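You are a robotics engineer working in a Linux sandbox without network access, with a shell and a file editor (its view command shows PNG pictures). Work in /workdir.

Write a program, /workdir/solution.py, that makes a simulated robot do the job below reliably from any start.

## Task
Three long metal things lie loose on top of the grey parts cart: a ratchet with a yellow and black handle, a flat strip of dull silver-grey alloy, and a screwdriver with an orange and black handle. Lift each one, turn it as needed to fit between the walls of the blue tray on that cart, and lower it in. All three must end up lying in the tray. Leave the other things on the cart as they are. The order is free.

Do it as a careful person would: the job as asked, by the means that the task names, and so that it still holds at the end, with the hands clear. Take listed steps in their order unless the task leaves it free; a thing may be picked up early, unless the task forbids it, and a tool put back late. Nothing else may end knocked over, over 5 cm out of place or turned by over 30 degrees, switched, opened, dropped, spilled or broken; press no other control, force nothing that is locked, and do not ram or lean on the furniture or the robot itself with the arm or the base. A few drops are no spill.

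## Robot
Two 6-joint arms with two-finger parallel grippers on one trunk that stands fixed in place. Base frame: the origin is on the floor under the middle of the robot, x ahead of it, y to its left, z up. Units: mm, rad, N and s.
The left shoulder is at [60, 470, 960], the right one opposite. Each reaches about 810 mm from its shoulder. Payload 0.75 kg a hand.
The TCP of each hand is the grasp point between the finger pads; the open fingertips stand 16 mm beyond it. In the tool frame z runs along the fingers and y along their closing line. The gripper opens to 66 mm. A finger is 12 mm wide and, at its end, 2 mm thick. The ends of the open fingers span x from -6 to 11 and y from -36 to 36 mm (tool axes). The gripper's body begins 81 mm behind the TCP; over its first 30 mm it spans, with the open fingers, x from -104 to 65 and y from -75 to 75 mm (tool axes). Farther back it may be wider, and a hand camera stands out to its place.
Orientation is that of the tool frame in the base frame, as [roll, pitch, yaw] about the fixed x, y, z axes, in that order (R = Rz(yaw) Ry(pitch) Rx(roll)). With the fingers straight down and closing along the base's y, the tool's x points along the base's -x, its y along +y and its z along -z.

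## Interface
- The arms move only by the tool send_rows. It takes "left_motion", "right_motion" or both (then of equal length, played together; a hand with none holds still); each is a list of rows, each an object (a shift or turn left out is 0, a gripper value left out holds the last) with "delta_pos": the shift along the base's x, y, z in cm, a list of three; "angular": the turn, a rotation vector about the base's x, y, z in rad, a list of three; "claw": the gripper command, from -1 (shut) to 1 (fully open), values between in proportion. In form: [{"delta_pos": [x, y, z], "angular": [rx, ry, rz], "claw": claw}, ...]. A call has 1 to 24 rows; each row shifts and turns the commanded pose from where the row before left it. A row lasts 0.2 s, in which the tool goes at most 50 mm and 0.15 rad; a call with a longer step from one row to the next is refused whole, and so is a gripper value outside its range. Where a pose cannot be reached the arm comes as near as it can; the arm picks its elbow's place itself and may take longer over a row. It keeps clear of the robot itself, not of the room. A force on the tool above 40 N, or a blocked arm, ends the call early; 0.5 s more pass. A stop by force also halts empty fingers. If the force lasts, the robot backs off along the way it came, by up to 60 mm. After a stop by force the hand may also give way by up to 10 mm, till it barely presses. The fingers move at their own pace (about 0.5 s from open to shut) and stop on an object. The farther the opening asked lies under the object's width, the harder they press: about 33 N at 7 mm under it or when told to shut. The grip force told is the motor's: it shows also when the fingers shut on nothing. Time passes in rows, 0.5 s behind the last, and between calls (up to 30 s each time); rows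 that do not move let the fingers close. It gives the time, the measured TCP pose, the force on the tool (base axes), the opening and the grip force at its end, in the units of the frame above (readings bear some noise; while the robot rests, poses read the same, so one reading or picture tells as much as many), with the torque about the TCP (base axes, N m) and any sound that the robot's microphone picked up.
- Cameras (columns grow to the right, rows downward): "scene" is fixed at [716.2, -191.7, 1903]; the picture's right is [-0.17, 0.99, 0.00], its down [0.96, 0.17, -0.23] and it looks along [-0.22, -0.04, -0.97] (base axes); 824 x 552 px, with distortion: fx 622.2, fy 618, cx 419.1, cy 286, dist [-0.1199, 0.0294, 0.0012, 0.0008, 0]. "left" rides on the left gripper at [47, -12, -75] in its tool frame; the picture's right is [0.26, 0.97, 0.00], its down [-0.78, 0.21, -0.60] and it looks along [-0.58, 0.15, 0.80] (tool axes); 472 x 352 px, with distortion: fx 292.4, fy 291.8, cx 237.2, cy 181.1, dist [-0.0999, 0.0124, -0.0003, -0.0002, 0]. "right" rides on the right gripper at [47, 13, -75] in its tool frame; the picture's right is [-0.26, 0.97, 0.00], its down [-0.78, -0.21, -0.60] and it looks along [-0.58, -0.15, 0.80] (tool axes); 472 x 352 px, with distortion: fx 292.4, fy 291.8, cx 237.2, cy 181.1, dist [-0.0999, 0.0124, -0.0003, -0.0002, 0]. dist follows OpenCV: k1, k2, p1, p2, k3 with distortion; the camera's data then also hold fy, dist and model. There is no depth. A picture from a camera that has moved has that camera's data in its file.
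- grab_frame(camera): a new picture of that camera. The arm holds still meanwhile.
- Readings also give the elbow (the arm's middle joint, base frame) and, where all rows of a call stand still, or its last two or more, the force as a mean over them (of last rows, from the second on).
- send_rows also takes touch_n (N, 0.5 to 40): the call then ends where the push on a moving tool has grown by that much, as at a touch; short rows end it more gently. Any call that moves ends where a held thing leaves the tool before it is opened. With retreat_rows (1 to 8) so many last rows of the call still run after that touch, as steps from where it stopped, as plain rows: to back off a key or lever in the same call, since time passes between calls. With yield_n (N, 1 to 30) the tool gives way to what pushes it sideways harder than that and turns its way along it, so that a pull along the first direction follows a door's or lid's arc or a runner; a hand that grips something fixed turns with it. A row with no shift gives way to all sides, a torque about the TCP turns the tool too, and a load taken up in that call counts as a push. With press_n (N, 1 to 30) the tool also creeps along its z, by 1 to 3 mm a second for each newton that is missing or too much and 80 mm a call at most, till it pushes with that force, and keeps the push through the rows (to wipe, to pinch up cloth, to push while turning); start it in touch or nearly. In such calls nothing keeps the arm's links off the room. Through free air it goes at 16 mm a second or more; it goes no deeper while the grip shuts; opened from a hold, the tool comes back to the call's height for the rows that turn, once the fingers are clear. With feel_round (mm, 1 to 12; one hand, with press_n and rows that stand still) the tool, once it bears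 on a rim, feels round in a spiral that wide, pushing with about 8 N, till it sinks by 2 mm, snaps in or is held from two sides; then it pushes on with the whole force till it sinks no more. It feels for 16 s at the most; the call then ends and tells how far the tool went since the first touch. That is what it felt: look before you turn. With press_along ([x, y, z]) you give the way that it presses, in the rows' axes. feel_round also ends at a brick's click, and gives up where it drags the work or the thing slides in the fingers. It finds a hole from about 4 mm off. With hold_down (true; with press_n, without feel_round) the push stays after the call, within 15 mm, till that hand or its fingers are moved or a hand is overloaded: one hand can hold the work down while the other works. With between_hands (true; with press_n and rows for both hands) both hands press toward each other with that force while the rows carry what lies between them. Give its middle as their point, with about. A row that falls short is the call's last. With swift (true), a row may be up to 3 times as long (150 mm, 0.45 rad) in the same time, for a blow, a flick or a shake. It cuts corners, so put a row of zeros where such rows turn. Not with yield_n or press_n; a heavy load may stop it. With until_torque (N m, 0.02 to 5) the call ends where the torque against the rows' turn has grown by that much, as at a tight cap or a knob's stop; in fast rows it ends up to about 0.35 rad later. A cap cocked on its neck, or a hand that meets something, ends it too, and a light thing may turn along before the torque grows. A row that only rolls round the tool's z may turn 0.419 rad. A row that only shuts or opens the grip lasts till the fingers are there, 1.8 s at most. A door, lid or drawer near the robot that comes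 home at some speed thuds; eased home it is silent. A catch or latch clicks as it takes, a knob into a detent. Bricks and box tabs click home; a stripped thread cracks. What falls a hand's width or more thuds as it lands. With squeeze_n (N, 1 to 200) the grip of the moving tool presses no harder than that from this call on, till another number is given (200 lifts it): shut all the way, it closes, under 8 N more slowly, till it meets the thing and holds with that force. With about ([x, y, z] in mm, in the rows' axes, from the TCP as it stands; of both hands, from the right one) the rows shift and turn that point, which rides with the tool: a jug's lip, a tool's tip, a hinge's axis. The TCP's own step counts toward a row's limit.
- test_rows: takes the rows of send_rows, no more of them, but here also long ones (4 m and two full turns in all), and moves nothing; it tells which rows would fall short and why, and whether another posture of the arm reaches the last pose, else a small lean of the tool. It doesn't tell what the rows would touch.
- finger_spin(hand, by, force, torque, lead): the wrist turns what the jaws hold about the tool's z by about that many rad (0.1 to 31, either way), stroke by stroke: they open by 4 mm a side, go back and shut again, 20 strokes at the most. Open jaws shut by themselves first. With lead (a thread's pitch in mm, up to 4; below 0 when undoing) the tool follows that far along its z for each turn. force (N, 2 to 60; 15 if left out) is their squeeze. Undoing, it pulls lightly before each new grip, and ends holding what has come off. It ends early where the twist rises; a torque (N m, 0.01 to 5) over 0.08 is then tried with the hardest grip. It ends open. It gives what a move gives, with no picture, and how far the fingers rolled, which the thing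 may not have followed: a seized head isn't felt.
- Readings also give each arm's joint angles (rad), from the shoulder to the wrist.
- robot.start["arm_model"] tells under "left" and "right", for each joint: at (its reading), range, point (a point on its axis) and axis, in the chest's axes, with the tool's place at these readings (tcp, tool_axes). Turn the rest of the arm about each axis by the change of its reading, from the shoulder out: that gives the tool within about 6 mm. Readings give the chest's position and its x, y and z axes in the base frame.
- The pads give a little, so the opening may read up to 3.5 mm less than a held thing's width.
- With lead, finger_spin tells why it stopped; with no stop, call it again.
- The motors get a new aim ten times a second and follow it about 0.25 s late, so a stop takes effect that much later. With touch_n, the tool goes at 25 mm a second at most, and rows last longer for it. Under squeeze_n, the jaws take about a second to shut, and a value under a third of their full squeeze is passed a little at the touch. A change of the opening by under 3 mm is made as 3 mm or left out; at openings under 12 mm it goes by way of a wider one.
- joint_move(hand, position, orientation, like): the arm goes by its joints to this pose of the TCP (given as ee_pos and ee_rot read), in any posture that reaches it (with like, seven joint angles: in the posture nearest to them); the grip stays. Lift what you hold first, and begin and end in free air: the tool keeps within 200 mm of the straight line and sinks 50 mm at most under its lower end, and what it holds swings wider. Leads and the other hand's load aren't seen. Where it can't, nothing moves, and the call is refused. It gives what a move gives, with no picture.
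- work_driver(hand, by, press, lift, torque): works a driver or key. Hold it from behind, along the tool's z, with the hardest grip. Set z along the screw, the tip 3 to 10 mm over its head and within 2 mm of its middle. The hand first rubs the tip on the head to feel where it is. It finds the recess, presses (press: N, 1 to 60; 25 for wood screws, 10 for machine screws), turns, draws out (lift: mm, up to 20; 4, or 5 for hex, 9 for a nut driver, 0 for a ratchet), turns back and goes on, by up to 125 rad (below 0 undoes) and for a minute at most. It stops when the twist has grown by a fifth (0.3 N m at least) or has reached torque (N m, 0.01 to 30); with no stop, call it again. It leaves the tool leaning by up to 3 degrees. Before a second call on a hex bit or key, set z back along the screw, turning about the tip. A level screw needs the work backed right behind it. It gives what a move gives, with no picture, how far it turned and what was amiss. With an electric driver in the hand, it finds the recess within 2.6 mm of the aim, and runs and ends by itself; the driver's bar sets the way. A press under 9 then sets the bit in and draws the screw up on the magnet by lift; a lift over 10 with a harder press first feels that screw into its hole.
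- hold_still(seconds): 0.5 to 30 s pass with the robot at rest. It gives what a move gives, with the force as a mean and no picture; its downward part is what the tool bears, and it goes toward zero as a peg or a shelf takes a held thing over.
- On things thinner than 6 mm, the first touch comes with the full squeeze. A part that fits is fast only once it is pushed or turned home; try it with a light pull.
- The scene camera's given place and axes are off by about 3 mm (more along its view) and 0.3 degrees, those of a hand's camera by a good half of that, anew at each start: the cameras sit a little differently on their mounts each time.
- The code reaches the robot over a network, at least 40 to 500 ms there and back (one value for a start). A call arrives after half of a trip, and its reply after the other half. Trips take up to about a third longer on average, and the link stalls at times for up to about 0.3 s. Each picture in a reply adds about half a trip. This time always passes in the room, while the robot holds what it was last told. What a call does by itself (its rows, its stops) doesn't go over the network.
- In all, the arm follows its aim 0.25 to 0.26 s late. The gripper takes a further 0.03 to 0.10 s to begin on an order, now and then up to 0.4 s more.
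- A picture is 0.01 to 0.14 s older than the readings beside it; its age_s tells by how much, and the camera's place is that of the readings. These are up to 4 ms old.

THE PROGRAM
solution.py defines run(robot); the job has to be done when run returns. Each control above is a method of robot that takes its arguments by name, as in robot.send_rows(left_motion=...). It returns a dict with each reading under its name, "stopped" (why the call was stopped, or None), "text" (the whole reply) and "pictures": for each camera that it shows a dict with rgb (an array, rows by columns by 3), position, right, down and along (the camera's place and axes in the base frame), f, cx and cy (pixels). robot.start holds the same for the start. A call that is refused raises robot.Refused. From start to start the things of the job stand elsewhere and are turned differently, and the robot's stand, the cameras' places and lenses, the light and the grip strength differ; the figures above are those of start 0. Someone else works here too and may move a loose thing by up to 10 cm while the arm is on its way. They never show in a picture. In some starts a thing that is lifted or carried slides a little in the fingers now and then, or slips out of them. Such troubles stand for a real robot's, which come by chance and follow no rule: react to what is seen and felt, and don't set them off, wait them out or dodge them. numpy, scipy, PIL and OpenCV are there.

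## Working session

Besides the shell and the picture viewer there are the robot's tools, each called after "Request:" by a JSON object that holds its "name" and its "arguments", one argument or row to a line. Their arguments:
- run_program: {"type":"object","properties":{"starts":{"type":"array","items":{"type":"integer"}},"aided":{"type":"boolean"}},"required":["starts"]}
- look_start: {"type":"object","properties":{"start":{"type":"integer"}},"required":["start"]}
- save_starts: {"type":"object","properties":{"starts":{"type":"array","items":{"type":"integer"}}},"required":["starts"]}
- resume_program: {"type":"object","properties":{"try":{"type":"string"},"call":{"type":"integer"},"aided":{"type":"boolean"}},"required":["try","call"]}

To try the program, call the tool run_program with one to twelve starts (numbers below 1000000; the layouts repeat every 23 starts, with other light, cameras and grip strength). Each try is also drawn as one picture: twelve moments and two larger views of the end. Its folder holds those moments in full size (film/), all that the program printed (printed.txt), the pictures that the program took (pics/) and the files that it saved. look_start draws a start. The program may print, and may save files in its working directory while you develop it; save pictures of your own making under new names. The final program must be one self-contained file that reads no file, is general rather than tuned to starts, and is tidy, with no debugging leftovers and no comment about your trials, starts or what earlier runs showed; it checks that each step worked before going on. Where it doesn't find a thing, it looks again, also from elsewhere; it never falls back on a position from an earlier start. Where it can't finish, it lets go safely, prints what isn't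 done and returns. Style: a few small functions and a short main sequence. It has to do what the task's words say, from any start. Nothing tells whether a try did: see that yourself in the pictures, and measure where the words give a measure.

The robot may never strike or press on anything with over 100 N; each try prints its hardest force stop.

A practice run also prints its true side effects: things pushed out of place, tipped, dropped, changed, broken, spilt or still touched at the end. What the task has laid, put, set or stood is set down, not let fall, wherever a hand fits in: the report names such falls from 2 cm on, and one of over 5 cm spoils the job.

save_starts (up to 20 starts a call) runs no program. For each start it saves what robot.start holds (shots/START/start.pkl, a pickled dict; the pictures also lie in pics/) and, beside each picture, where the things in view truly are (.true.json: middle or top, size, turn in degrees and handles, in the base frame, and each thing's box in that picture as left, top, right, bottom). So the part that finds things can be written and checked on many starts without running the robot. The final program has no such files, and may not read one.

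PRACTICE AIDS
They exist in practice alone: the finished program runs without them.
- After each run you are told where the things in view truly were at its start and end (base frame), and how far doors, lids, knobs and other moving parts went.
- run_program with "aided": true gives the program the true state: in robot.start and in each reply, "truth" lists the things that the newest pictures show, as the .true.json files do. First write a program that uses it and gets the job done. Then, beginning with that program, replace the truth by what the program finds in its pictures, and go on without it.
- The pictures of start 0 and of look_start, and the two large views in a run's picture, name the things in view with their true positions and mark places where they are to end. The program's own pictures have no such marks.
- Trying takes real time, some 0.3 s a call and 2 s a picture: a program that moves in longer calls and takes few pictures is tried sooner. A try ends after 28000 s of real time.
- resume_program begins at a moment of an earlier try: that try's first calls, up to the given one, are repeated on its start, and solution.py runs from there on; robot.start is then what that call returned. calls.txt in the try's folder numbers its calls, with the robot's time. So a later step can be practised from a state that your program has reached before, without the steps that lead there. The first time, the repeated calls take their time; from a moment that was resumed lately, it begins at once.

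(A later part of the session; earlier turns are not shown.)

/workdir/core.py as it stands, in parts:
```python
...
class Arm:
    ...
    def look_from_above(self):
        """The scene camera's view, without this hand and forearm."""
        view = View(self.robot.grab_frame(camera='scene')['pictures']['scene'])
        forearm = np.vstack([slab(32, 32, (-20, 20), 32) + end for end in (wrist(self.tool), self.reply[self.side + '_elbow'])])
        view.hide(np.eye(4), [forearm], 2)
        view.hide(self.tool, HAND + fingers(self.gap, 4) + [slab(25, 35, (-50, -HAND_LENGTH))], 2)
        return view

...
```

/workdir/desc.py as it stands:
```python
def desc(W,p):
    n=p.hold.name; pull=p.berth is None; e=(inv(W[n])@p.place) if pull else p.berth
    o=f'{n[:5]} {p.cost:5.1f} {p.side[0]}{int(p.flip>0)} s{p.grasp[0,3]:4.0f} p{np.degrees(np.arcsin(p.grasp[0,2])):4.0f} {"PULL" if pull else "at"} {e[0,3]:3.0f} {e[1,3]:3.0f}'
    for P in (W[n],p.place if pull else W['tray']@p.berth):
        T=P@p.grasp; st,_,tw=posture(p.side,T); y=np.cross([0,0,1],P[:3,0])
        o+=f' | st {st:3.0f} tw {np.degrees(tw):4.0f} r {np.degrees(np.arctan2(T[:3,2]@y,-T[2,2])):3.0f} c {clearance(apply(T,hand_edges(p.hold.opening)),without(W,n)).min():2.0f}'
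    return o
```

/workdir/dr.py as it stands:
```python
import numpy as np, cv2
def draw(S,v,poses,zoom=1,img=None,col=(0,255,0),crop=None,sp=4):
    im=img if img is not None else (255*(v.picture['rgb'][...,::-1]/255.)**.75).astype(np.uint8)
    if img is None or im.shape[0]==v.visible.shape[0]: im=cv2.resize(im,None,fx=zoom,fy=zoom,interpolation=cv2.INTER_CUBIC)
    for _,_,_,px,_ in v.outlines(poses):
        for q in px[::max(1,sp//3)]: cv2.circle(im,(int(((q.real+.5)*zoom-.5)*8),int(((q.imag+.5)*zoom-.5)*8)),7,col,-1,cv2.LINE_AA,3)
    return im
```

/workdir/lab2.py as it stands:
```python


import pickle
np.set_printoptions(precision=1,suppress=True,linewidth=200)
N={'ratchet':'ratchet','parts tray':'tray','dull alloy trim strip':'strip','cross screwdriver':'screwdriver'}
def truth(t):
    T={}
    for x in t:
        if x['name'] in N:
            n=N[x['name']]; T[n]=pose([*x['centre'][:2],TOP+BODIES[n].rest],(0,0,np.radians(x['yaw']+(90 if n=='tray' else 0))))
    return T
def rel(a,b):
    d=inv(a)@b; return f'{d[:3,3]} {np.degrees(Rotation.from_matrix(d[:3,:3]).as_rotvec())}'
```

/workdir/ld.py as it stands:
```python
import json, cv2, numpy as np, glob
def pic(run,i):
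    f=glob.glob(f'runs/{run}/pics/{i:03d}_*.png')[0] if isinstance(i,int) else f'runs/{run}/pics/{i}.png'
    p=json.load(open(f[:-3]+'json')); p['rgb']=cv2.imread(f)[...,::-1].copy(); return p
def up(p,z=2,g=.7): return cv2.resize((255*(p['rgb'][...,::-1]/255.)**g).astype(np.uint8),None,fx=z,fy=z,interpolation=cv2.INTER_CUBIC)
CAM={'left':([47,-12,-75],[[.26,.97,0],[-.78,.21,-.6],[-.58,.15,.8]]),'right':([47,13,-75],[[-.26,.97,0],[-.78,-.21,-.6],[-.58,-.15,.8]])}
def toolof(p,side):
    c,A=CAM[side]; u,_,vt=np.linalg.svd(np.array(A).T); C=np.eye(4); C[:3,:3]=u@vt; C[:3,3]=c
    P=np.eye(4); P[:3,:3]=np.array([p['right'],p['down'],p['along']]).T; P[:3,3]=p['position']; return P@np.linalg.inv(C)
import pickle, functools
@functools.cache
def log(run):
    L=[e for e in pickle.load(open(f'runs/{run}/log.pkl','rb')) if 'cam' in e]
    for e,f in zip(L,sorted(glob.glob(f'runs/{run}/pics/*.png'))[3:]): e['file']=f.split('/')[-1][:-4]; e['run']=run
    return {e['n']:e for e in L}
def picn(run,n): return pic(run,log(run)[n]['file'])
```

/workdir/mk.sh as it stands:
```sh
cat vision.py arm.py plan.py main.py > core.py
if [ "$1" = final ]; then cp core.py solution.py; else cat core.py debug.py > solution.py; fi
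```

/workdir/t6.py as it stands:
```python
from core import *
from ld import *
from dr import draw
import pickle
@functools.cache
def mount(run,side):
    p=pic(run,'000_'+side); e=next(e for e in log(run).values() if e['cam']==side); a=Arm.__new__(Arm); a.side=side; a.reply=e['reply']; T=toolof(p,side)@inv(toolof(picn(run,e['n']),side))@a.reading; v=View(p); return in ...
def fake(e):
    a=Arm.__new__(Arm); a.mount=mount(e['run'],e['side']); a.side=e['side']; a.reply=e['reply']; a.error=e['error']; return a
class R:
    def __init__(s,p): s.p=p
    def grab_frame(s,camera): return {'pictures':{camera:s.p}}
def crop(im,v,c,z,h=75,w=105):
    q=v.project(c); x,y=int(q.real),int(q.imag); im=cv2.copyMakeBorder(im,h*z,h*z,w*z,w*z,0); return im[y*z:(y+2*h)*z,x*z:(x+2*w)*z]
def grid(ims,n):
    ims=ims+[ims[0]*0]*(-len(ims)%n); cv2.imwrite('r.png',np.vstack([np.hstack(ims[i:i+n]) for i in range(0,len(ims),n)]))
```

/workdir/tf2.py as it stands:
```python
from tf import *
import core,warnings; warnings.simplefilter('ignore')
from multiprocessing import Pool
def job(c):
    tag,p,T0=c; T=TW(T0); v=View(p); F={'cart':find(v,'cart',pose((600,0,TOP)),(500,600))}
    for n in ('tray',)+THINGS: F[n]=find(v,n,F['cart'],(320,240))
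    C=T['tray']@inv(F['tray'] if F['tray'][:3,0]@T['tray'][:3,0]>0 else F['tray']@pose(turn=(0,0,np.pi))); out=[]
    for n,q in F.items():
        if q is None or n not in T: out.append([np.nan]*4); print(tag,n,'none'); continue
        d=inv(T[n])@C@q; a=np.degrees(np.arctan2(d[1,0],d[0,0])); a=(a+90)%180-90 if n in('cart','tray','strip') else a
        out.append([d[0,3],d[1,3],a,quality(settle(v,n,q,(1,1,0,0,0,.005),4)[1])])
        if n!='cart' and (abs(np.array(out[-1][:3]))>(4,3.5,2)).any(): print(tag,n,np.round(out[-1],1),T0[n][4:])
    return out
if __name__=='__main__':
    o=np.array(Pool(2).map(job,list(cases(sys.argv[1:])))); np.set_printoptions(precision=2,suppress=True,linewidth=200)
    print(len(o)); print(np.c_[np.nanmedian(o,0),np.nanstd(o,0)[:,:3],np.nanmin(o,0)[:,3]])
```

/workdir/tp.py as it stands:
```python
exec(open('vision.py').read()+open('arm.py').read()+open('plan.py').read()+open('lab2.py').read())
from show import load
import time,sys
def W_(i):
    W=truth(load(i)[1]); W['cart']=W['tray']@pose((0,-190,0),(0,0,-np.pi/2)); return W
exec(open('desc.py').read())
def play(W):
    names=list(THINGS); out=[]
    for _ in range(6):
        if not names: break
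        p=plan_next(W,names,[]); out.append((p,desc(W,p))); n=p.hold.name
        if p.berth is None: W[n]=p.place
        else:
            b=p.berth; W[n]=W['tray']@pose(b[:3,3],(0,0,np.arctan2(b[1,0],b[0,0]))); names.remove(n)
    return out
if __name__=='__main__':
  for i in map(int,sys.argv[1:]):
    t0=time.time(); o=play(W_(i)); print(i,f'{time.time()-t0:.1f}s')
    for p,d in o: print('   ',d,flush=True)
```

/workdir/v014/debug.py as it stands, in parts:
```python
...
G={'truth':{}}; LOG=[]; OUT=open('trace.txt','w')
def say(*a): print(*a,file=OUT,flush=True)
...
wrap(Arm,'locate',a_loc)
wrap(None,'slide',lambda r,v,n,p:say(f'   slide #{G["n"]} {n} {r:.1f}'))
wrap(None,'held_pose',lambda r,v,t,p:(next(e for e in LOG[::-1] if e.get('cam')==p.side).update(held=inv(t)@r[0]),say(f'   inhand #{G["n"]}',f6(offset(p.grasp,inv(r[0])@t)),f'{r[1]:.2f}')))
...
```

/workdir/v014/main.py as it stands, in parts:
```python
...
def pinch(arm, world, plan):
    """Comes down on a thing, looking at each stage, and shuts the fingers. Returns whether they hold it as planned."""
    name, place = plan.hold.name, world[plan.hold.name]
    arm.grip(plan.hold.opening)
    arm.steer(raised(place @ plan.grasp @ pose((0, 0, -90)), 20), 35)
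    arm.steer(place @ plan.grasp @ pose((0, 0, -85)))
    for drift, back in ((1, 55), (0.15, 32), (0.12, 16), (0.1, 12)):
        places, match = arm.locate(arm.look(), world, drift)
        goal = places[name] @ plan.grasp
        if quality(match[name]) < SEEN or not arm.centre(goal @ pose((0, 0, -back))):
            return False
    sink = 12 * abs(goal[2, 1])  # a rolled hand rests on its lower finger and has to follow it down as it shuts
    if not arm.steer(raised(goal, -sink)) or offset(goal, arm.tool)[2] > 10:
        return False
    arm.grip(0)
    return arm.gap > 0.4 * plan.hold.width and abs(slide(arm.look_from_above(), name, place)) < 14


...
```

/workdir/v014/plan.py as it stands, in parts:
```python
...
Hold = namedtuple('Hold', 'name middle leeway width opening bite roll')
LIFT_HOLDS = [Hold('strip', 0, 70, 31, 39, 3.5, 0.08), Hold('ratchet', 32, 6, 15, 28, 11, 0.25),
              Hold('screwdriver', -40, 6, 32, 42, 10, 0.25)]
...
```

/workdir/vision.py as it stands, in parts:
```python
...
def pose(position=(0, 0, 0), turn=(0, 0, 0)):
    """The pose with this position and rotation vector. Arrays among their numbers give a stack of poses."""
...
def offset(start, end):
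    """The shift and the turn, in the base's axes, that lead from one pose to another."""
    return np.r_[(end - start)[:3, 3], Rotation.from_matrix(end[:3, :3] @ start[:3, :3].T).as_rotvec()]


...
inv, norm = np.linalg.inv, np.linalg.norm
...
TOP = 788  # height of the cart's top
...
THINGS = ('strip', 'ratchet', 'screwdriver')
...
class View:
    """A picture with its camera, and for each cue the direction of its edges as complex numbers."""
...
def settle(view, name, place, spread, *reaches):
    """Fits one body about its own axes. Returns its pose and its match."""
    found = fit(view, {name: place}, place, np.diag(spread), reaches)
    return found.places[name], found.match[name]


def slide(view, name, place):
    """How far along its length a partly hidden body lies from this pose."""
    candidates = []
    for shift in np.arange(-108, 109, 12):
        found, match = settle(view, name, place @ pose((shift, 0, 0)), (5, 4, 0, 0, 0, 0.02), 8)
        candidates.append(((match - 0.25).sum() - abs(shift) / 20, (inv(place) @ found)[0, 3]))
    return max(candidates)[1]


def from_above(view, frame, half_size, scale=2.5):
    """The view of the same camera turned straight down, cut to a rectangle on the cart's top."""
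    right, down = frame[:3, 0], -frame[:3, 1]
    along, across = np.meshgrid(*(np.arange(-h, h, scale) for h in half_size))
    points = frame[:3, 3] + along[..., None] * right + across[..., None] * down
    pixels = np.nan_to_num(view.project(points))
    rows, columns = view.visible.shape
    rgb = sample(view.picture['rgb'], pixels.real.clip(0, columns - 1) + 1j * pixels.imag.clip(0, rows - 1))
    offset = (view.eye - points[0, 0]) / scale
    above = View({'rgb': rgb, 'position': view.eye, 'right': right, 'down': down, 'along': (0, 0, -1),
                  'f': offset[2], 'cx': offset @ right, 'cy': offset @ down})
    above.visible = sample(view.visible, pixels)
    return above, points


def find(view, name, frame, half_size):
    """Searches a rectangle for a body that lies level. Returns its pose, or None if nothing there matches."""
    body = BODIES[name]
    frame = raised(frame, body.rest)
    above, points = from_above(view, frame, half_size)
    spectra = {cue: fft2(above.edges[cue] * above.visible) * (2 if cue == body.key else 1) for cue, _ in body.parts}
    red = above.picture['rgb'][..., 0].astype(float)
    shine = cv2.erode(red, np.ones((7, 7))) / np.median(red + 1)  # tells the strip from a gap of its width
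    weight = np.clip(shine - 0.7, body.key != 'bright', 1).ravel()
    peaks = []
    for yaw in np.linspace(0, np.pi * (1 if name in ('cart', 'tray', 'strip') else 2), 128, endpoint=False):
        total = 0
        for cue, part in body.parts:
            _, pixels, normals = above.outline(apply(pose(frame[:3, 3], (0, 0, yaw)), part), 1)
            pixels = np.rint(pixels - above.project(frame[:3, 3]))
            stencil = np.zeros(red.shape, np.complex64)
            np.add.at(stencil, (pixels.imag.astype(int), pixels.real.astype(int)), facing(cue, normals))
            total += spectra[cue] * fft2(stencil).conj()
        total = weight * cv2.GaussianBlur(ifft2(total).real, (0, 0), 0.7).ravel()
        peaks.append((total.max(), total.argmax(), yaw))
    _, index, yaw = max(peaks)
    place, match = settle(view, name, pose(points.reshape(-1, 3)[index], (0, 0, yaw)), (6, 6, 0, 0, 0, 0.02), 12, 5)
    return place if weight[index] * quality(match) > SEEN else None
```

```bash
cd /workdir && export OMP_NUM_THREADS=1 && cat > fv.py <<'E'
"""fv.py RUN:n ... : current find overlays"""
import sys
from t6 import *
ims=[]
for a in sys.argv[1:]:
    run,n=a.split(':'); v=View(picn(run,int(n))); F={'cart':find(v,'cart',pose((600,0,TOP)),(500,600))}
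    for k in ('tray',)+THINGS: F[k]=find(v,k,F['cart'],(320,240))
    F={k:p for k,p in F.items() if p is not None}
    ims.append(crop(draw(None,v,F,2,sp=6),v,F['tray'][:3,3],2,170,200))
grid(ims,min(2,len(ims)))
E
python fv.py 014_start29:108; grep -n "strip" runs/014_start29/trace.txt | cut -c1-150 | head -20
```

```text
3:      TRUE strip (627.0, 309.0, 795.0) uvz [ 40.8 175.2   7. ] yaw 0.0 tilt 0 z 0.0..14.0
11:  find #3 strip [173.1 -44.1] 89.8
84:  find #40 strip [173.1 -43.1] 89.8
151:  find #75 strip [173.1 -43. ] 89.9
154:PLAN #75 strip   6.5 l1 s  23 p  -7 at   1  -2 | st 543 tw  -26 r   1 c  3 | st 482 tw -108 r  -8 c  7
179:   slide #91 strip -0.8
189:      TRUE strip (624.0, 311.0, 795.0) uvz [ 35.  174.5   7. ] yaw -3.0 tilt 0 z 0.0..14.0
192:  find #96 strip [172.4 -38.5] 87.6
195:PLAN #96 strip  14.0 l0 s  25 p -20 at   2  -1 | st 498 tw  141 r   0 c  2 | st 502 tw   63 r  -5 c  7
205:      TRUE strip (635.0, 283.0, 795.0) uvz [ 60.9 159.2   7. ] yaw -3.0 tilt 0 z 0.0..14.0
216:  find #108 strip [156.9 -64.2] 86.9
219:PLAN #108 strip  23.5 l1 s  52 p  -7 at  -0   2 | st 554 tw  -36 r  15 c  3 | st 529 tw -104 r   5 c  6
240:      TRUE strip (637.0, 284.0, 795.0) uvz [ 61.8 161.3   7. ] yaw -4.0 tilt 0 z 0.0..14.0
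241:   slide #122 strip -1.1
247:      TRUE strip (632.0, 283.0, 862.0) uvz [ 58.5 157.4  74. ] yaw -7.0 tilt 16 z 43.0..106.0
251:      TRUE strip (484.0, 203.0, 866.0) uvz [-8.9  3.2 78. ] yaw -90.0 tilt 13 z 46.0..110.0
257:      TRUE strip (486.0, 199.0, 845.0) uvz [-4.8  1.3 57. ] yaw -88.0 tilt 14 z 23.0..91.0
263:      TRUE strip (487.0, 199.0, 829.0) uvz [-4.   1.9 41. ] yaw -87.0 tilt 16 z 4.0..78.0
282:      TRUE strip (489.0, 196.0, 799.0) uvz [-0.6  0.8 11. ] yaw -86.0 tilt 0 z 4.0..18.0
285:  find #144 strip [ 1.4 -4.3] 4.1
```

View /workdir/r.png

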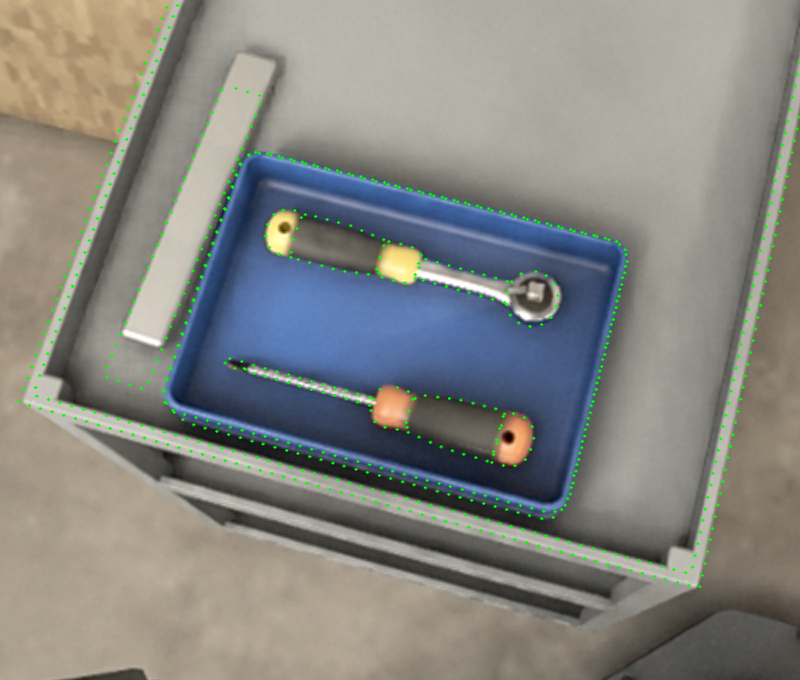

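```bash
cd /workdir && export OMP_NUM_THREADS=1 && python - <<'E'
s=open('vision.py').read()
old=s[s.index("def slide(view"):s.index("def from_above")]
new='''def slide(view, name, place, span):
    """Fits a level body that may lie this far along its length from the pose. Returns its pose and its match."""
    def merit(found):
        return (found[1] - 0.25).sum() - norm(offset(place, found[0])[:3]) / 20

    return max((settle(view, name, place @ pose((shift, 0, 0)), (6, 6, 0, 0, 0, 0.02), 12, 5)
                for shift in range(-span, span + 1, 12)), key=merit)


'''
s=s.replace(old,new)
old="settle(view, name, pose(points.reshape(-1, 3)[index], (0, 0, yaw)), (6, 6, 0, 0, 0, 0.02), 12, 5)"
assert old in s
s=s.replace(old,"slide(view, name, pose(points.reshape(-1, 3)[index], (0, 0, yaw)), 48 * (name in THINGS))")
open('vision.py','w').write(s)
s=open('main.py').read()
old="""    return arm.gap > 0.4 * plan.hold.width and abs(slide(arm.look_from_above(), name, place)) < 14
"""
new="""    seen, _ = slide(arm.look_from_above(), name, place, 108)
    return arm.gap > 0.4 * plan.hold.width and abs((inv(place) @ seen)[0, 3]) < 14
"""
assert old in s
open('main.py','w').write(s.replace(old,new))
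s=open('debug.py').read()
s=s.replace("""lambda r,v,n,p:say(f'   slide #{G["n"]} {n} {r:.1f}'))""","""lambda r,v,n,p,sp:sp>60 and say(f'   slide #{G["n"]} {n} {(inv(p)@r[0])[0,3]:.1f}'))""")
open('debug.py','w').write(s)
E
sh mk.sh; time python tf2.py shots 014 012 010 | grep -v "screwdriver\|ratchet \[ *-[0-5]\."; sh tr.sh 014_start28 | grep -n "PLAN\|locate\|T ratchet\|pinch" | sed -n 1,60p | cut -c1-150
```

```text
014_33#30 strip [4.6 9.5 4.5 0.9] (14, 792.0, 859.0)
014_33#40 strip [4.6 9.4 4.5 0.9] (14, 792.0, 859.0)
014_33#70 strip [4.6 9.5 4.5 0.9] (14, 792.0, 859.0)
014_33#109 strip [4.3 9.8 4.6 0.8] (15, 792.0, 859.0)
014_33#109 ratchet [-11.   -5.5   2.3   0.6] (14, 791.0, 872.0)
014_33#131 strip [4.3 9.9 4.7 0.8] (15, 792.0, 859.0)
014_33#131 ratchet [-10.7  -5.5   2.3   0.6] (14, 791.0, 872.0)
014_33#166 strip [4.4 9.9 4.1 0.8] (14, 792.0, 860.0)
014_33#166 ratchet [-9.3 -6.   1.2  0.6] (15, 791.0, 874.0)
014_33#184 strip [ 4.5 10.5  4.7  0.8] (14, 792.0, 860.0)
014_33#184 ratchet [-11.   -5.6   2.    0.5] (15, 791.0, 874.0)
014_33#219 strip [ 4.8 12.3  5.5  0.8] (15, 792.0, 860.0)
014_33#219 ratchet [-12.4  -5.4   2.7   0.5] (14, 791.0, 872.0)
155
[[ 0.77 -0.12  0.02  0.8   6.61  4.79  0.35  0.46]
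 [ 0.    0.    0.    0.75  0.    0.    0.    0.56]
 [ 0.03 -0.11 -0.09  0.89  1.47  2.4   1.1   0.66]
 [-1.83  1.16 -0.33  0.72  1.93  1.73  0.85  0.36]
 [-1.13 -0.55 -0.35  0.76  1.19  1.25  1.17  0.34]]
1:T ratchet uvz [ 0. -0. 16.] yaw 0.0 tilt 0 z 0.0..33.0
12:PLAN #3 ratch   9.0 l0 s  32 p  -2 at   1 -47 | st 566 tw  -94 r  31 c  6 | st 449 tw  -97 r  32 c 21
15:locate #8 err [-7.6 -6.0 8.6 | 0.3 -1.5 0.4] car 0.66/82 tra 0.91/67 rat 0.63/16
18:locate #11 err [-6.6 -6.2 8.6 | 0.3 -1.3 0.8] car 0.64/77 tra 0.91/72 rat 0.71/42
20:locate #13 err [-6.0 -6.3 8.4 | 0.3 -1.1 1.0] car 0.70/51 tra 0.90/69 rat 0.66/49
22:locate #15 err [-5.7 -6.4 8.1 | 0.4 -1.1 1.2] car 0.69/30 tra 0.71/23 rat 0.66/57
25:T ratchet uvz [169.   -0.8  17. ] yaw -94.0 tilt 6 z -2.0..36.0
27:pinch True 19
33:T ratchet uvz [156.3  -0.6  16. ] yaw -93.0 tilt 0 z 0.0..33.0
39:PLAN #25 ratch   9.4 l1 s  32 p  -4 at   1 -48 | st 566 tw   89 r  31 c  6 | st 440 tw   96 r  35 c 20
42:locate #29 err [-6.6 -8.7 6.4 | -2.0 -0.8 0.1] car 0.83/36 tra 0.91/175 str 0.65/73 rat 0.52/64
44:locate #31 err [-6.0 -9.7 7.7 | -1.9 -0.3 0.4] car 0.87/26 tra 0.77/149 str 0.62/66 rat 0.57/75
46:locate #33 err [-5.6 -10.7 7.9 | -1.4 0.2 0.6] car 0.67/15 tra 0.67/74 str 0.66/37 rat 0.56/82
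48:locate #35 err [-5.6 -11.0 8.2 | -1.4 0.3 0.7] car 0.28/7 tra 0.78/24 str 0.60/19 rat 0.56/86
53:T ratchet uvz [164.8  -0.8  17. ] yaw -94.0 tilt 5 z -2.0..35.0
58:pinch True 41
64:T ratchet uvz [190.9   3.3  13. ] yaw -89.0 tilt 126 z -12.0..37.0
70:PLAN #46 ratch  27.8 r1 s  47 p -42 PULL  16 -21 | st 567 tw   -1 r   0 c 20 | st 552 tw   -6 r   0 c 18
73:locate #51 err [-4.2 -7.2 -5.9 | -2.7 -0.4 1.9] car 0.82/29 tra 0.84/58 rat 0.22/37
74:pinch False 51
82:PLAN #55 ratch  28.3 r1 s  47 p -42 PULL  -0 -18 | st 567 tw    1 r  -1 c 22 | st 568 tw   -2 r  -1 c 20
85:locate #60 err [2.9 0.7 -6.4 | -2.8 -0.2 1.5] car 0.82/29 tra 0.81/59 rat 0.11/39
86:pinch False 60
94:PLAN #64 strip   9.5 l1 s  37 p  -8 at  -0  -2 | st 552 tw  -28 r   0 c  3 | st 506 tw   92 r   1 c 39
97:locate #68 err [-4.7 -9.4 -0.8 | 1.4 -2.6 -0.1] car 0.85/140 tra 0.84/66 str 0.84/165
99:locate #70 err [-5.4 -8.6 1.3 | 1.8 -2.5 0.2] car 0.93/114 tra 0.73/65 str 0.75/183
101:locate #72 err [-5.3 -7.4 2.3 | 1.7 -1.8 0.4] car 0.90/108 tra 0.67/64 str 0.76/204
104:locate #75 err [-4.8 -7.0 2.9 | 1.4 -1.4 0.5] car 0.88/102 tra 0.68/64 str 0.74/215
108:pinch True 79
115:locate #86 err [-16.9 1.3 1.4 | -0.4 -0.1 0.3] car 0.57/87 tra 0.89/195
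120:locate #89 err [-18.1 2.5 1.4 | -0.9 -0.4 -0.0] car 0.55/93 tra 0.90/180
125:locate #92 err [-19.1 3.7 1.9 | -1.3 -0.3 -0.3] car 0.58/87 tra 0.36/125
138:PLAN #98 ratch  35.1 l0 s  36 p -13 at  -1   6 | st 574 tw  -78 r  36 c  1 | st 400 tw  -60 r  24 c 11
141:locate #103 err [-3.2 -1.8 7.1 | -0.5 -0.7 -0.9] car 0.63/114 rat 0.00/12
142:pinch False 103
150:PLAN #108 ratch  31.8 l1 s  33 p  -3 at  -0  44 | st 573 tw   84 r  36 c  1 | st 542 tw -103 r  22 c 16
153:locate #112 err [-14.6 5.2 11.3 | -3.8 -1.1 -4.8] car 0.57/69 tra 0.76/82 rat 0.43/61
156:locate #115 err [-13.9 1.3 11.5 | -4.1 -1.0 -4.4] car 0.84/21 rat 0.33/75
159:locate #118 err [-13.3 -1.3 10.3 | -4.0 -1.2 -4.2] car 0.50/12 rat 0.31/80
161:locate #120 err [-12.9 -2.8 9.5 | -3.9 -1.3 -4.2] car 0.20/5 rat 0.29/85
162:pinch False 120
170:PLAN #124 screw   7.3 l0 s -40 p  -0 at  -1  44 | st 529 tw    9 r  -4 c  4 | st 529 tw -103 r -19 c  7
173:locate #128 err [-4.8 -9.1 -2.3 | -3.0 -1.6 0.4] car 0.89/101 tra 0.87/101 str 0.91/92 scr 0.64/38
175:locate #130 err [-5.2 -9.3 -2.2 | -3.0 -1.7 0.5] car 0.91/68 tra 0.78/124 str 0.92/47 scr 0.60/60
178:locate #133 err [-5.0 -10.2 -1.4 | -3.0 -1.5 0.5] car 0.90/59 tra 0.84/110 str 0.93/35 scr 0.61/67
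182:locate #137 err [-4.7 -10.9 -0.8 | -2.9 -1.5 0.6] car 0.89/47 tra 0.72/126 str 0.83/25 scr 0.65/94
186:pinch True 141
193:locate #148 err [5.3 -16.6 -1.2 | -2.0 -2.1 0.8] car 0.35/47 tra 0.37/142 str 0.91/80
199:locate #152 err [6.7 -15.7 -0.3 | -1.4 -1.5 0.8] car 0.24/75 tra 0.37/148 str 0.07/106
204:locate #155 err [6.6 -15.1 -0.4 | -1.4 -1.5 0.5] car 0.24/84 tra 0.17/113 str 0.04/54
221:PLAN #164 ratch  50.3 l1 s  45 p  -4 PULL  26 -18 | st 576 tw   87 r  35 c  4 | st 557 tw   91 r  35 c -1
224:locate #168 err [-15.3 2.7 10.0 | -2.6 -0.8 -4.5] car 0.57/68 tra 0.69/91 rat 0.42/59
226:locate #170 err [-14.9 -0.8 10.8 | -3.0 -0.7 -4.4] car 0.84/19 rat 0.36/70
228:locate #172 err [-14.3 -2.8 10.2 | -3.0 -0.8 -4.1] car 0.43/10 rat 0.32/76
232:locate #176 err [-13.6 -4.2 9.7 | -2.9 -0.9 -3.8] car 0.40/9 rat 0.28/81
233:pinch False 176
241:PLAN #180 ratch  38.9 l0 s  34 p  -5 PULL  17   6 | st 571 tw  -94 r  37 c  2 | st 575 tw  -91 r  37 c  7
244:locate #185 err [-8.9 -2.0 5.7 | -0.3 -1.6 -1.3] car 0.64/111 rat 0.25/9
245:pinch False 185
253:PLAN #190 ratch  51.3 l0 s -53 p -10 PULL  -8   5 | st 571 tw  -99 r  40 c -0 | st 578 tw -100 r  40 c  5
real	3m51.778s
user	7m22.226s
sys	0m0.616s
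```

```bash
cd /workdir && export OMP_NUM_THREADS=1 && python vw.py 014_start28 51 103 120 35
```

```text
(no output)
```

View /workdir/r.png

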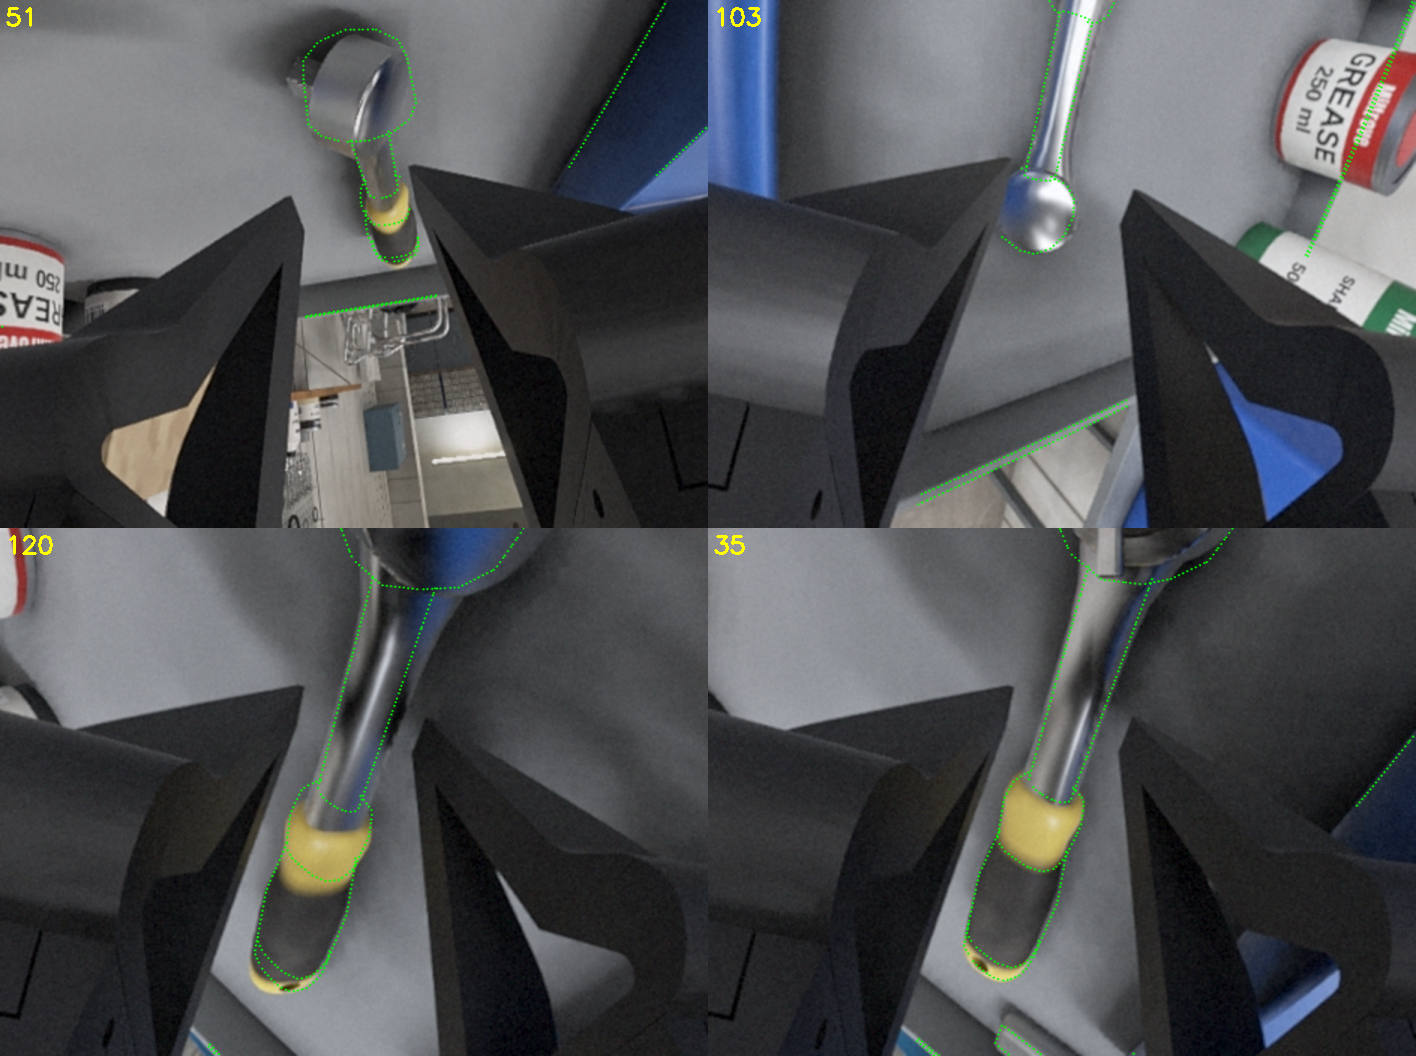

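```bash
cd /workdir && export OMP_NUM_THREADS=1 && (python tp.py 0 1 2 3 4 5 6 7 8 9 10 11 > a.txt & python tp.py 12 13 14 15 16 17 18 19 20 21 22 > b.txt; wait); cat a.txt b.txt | awk '/^[0-9]/{n=$1} /strip/{print n,$0}' > a2.txt; sed -i "s/Hold('strip', 0, 70,/Hold('strip', 0, 52,/" plan.py;  (python tp.py 0 1 2 3 4 5 6 7 8 9 10 11 > a.txt & python tp.py 12 13 14 15 16 17 18 19 20 21 22 > b.txt; wait); cat a.txt b.txt | awk '/^[0-9]/{n=$1} /strip/{print n,$0}' > b2.txt; awk '$3>9' a2.txt; echo; awk '$3>9' b2.txt
```

```text
0     strip  21.0 l0 s -54 p  19 at  -2   1 | st 568 tw  -33 r   0 c  1 | st 542 tw  105 r -11 c 26
1     strip  29.0 l0 s -55 p  22 at  -2   3 | st 567 tw  -17 r  -0 c  1 | st 554 tw -121 r  25 c  9
4     strip  25.5 l0 s -50 p  20 at   3  -0 | st 568 tw  -22 r   1 c  2 | st 552 tw -122 r  23 c 11
7     strip  23.8 l0 s -59 p  20 at  -1   1 | st 568 tw  -33 r   0 c  2 | st 550 tw  106 r -11 c 24
8     strip  12.4 l0 s -39 p  13 at   0 -45 | st 557 tw  -26 r  -0 c  2 | st 547 tw  103 r -15 c 12
10     strip  40.1 l0 s -61 p  25 at  -6   5 | st 569 tw  -29 r  -0 c  0 | st 564 tw  122 r -23 c  9
11     strip  37.5 l1 s -53 p  28 at   0  -3 | st 568 tw  148 r  -1 c  1 | st 561 tw  -59 r -22 c  7
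12     strip  28.7 l0 s -57 p  22 at  -1  -1 | st 568 tw  -27 r   0 c  1 | st 556 tw  119 r -21 c 12
14     strip  21.4 l0 s -53 p  17 at   1   4 | st 567 tw  -17 r  -0 c  2 | st 553 tw -113 r  19 c 18
15     strip  31.7 l0 s -62 p  22 at   1   3 | st 569 tw  -30 r  -0 c  1 | st 541 tw  116 r -20 c 16
16     strip  10.9 l0 s -37 p   5 at  -1   1 | st 543 tw  -14 r   1 c  4 | st 498 tw  -95 r  12 c  4
17     strip  13.9 l0 s -48 p  11 at   2  -4 | st 557 tw  -12 r   0 c  3 | st 552 tw  -99 r  12 c  6
19     strip  10.5 l0 s -44 p  10 at   2  44 | st 558 tw  -28 r   1 c  3 | st 517 tw   94 r   6 c  7
20     strip  27.7 l0 s -54 p  17 at   1  -9 | st 560 tw  -18 r   1 c  2 | st 560 tw -113 r  20 c  4
21     strip  17.6 l0 s -51 p  16 at  -1   2 | st 564 tw  -20 r  -1 c  2 | st 553 tw  113 r -16 c 21
22     strip  13.9 l0 s -46 p  11 at  -2  42 | st 554 tw  -16 r  -0 c  2 | st 553 tw  108 r  -0 c  6

0     strip  27.1 l1 s -38 p  25 at   2  41 | st 567 tw  144 r  -1 c  2 | st 548 tw  -79 r   2 c  6
1     strip  38.1 l0 s -41 p  26 at   5   9 | st 567 tw  -19 r  -0 c  0 | st 555 tw -124 r  25 c  6
2     strip   9.1 l0 s -24 p   9 at  -1   3 | st 551 tw  -20 r   1 c  3 | st 524 tw  100 r  -4 c  8
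4     strip  31.4 l0 s -36 p  25 at  -1   4 | st 568 tw  -24 r   0 c  0 | st 554 tw -123 r  22 c 13
7     strip  30.5 l1 s -39 p  26 at  -2  41 | st 568 tw  144 r   0 c  2 | st 557 tw  -80 r   3 c  6
8     strip  12.5 l0 s -33 p  15 at   2  43 | st 557 tw  -26 r   0 c  2 | st 535 tw   98 r   6 c  8
10     strip  52.7 l1 s -47 p  31 at   1   6 | st 566 tw  148 r   0 c  0 | st 558 tw  -57 r -23 c  9
11     strip  44.5 l1 s -44 p  31 at   1   5 | st 566 tw  145 r  -1 c  0 | st 556 tw  -59 r -20 c  8
12     strip  37.5 l0 s -42 p  26 at  -4   1 | st 569 tw  -28 r   0 c -0 | st 559 tw -127 r  24 c  7
14     strip  25.2 l0 s -40 p  21 at  -1   1 | st 567 tw  -18 r  -0 c  1 | st 544 tw -117 r  22 c 14
15     strip  38.6 l1 s -39 p  31 at   3   6 | st 564 tw  144 r  -1 c  0 | st 554 tw  -61 r -18 c  9
16     strip  11.5 l0 s -22 p   7 at  -1   1 | st 553 tw  -15 r   0 c  3 | st 500 tw  -95 r  11 c  4
17     strip  15.3 l0 s -32 p  14 at   1  -3 | st 560 tw  -12 r   0 c  2 | st 553 tw -101 r  12 c  5
18     strip   9.2 l0 s -21 p  13 at  -0  46 | st 552 tw  -34 r  -0 c  3 | st 486 tw   91 r   8 c  7
19     strip  12.8 l0 s -28 p  14 at  -1  43 | st 559 tw  -28 r   1 c  2 | st 523 tw   95 r   7 c  8
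20     strip  30.7 l0 s -38 p  20 at   1  -9 | st 566 tw  -18 r   1 c  2 | st 562 tw -115 r  20 c  4
21     strip  21.6 l0 s -39 p  19 at   1  -1 | st 564 tw  -20 r   0 c  1 | st 550 tw -117 r  18 c 20
22     strip  15.0 l0 s -31 p  14 at  -2  -3 | st 560 tw  -16 r   0 c  2 | st 557 tw  110 r -11 c  7
```

```bash
cd /workdir && export OMP_NUM_THREADS=1 && cat sg.py; python sg.py strip 014; python sg.py strip 010; python sg.py strip 013
```

```text
"""true grip depth and pivot of lifted things"""
import sys,re,glob
name=sys.argv[1]
for pat in sys.argv[2:]:
  for f in sorted(glob.glob(f'runs/{pat}*/trace.txt')):
    for blk in open(f).read().split('PLAN ')[1:]:
        h=blk.split('\n')[0]
        if name[:5] not in h or 'pinch True' not in blk or 'PULL' in h: continue
        a,b=blk.split('pinch True'); miss=re.findall(r'miss \[(\S+) (\S+) (\S+)',a)[-1]
        t=re.search(rf'TRUE {name} .*uvz \[(.*)\] yaw .* tilt (\d+) z (\S+)',b); zs=re.findall(r'rows \d+ z (\S+)',b[:t.start()]) if t else []
        ih=re.findall(r'inhand #\d+ \[(\S+) \S+ (\S+) \| \S+ (\S+)',b)
        print(f[5:8],f[14:16],re.search(r'[lr]\d? s *-?\d+ p *-?\d+',h)[0],'missz',miss[2],'tcp-centre',zs and round(float(zs[-1])-float(t[1].split()[2])),'tilt',t and t[2],'inhand',ih[-1:],'LOST' if 'left the tool' in b else '',re.findall(r'gap (\S+)',a)[-1])
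014 23 l1 s  48 p -20 missz 2.9 tcp-centre 14 tilt 2 inhand [('-6.3', '1.0', '2.1')]  31.2
014 24 l1 s  55 p -20 missz 0.1 tcp-centre 13 tilt 0 inhand [('3.6', '1.4', '-0.3')]  31.3
014 25 l1 s  27 p -10 missz -0.2 tcp-centre 12 tilt 0 inhand [('-7.8', '-4.7', '0.3')]  31.2
014 26 l1 s  26 p  -5 missz 2.1 tcp-centre 13 tilt 0 inhand [('-6.1', '-4.1', '3.5')]  31.7
014 27 l1 s  52 p -20 missz -1.3 tcp-centre 11 tilt 1 inhand [('3.7', '0.6', '0.0')]  31.5
014 28 l1 s  37 p  -8 missz 2.4 tcp-centre 14 tilt 0 inhand [('2.0', '-3.8', '0.3')]  31.5
014 29 l1 s  23 p  -7 missz 3.5 tcp-centre 282 tilt 0 inhand [] LOST 31.1
014 29 l1 s  52 p  -7 missz 7.3 tcp-centre 30 tilt 16 inhand [('-4.6', '5.5', '12.6')]  32.9
014 30 l0 s  53 p -26 missz 4.5 tcp-centre 16 tilt 0 inhand [('2.9', '-1.8', '0.6')]  31.5
014 31 l1 s  42 p -12 missz 0.1 tcp-centre 13 tilt 1 inhand [('4.5', '-0.6', '5.5')]  31.7
014 33 l1 s  61 p -25 missz 2.3 tcp-centre 11 tilt 2 inhand [] LOST 31.5
014 37 l1 s  57 p -17 missz -0.2 tcp-centre 13 tilt 0 inhand [('7.2', '-1.4', '2.8')]  31.1
014 43 l1 s  54 p -16 missz -0.0 tcp-centre 10 tilt 2 inhand [('0.3', '8.0', '5.6')]  31.2
013 13 l1 s  14 p  -6 missz 0.3 tcp-centre 13 tilt 1 inhand [('-0.8', '-1.0', '0.1')]  31.4
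013 19 l1 s  39 p -12 missz 1.6 tcp-centre 20 tilt 8 inhand [('0.6', '-0.5', '8.0')]  31.1
```

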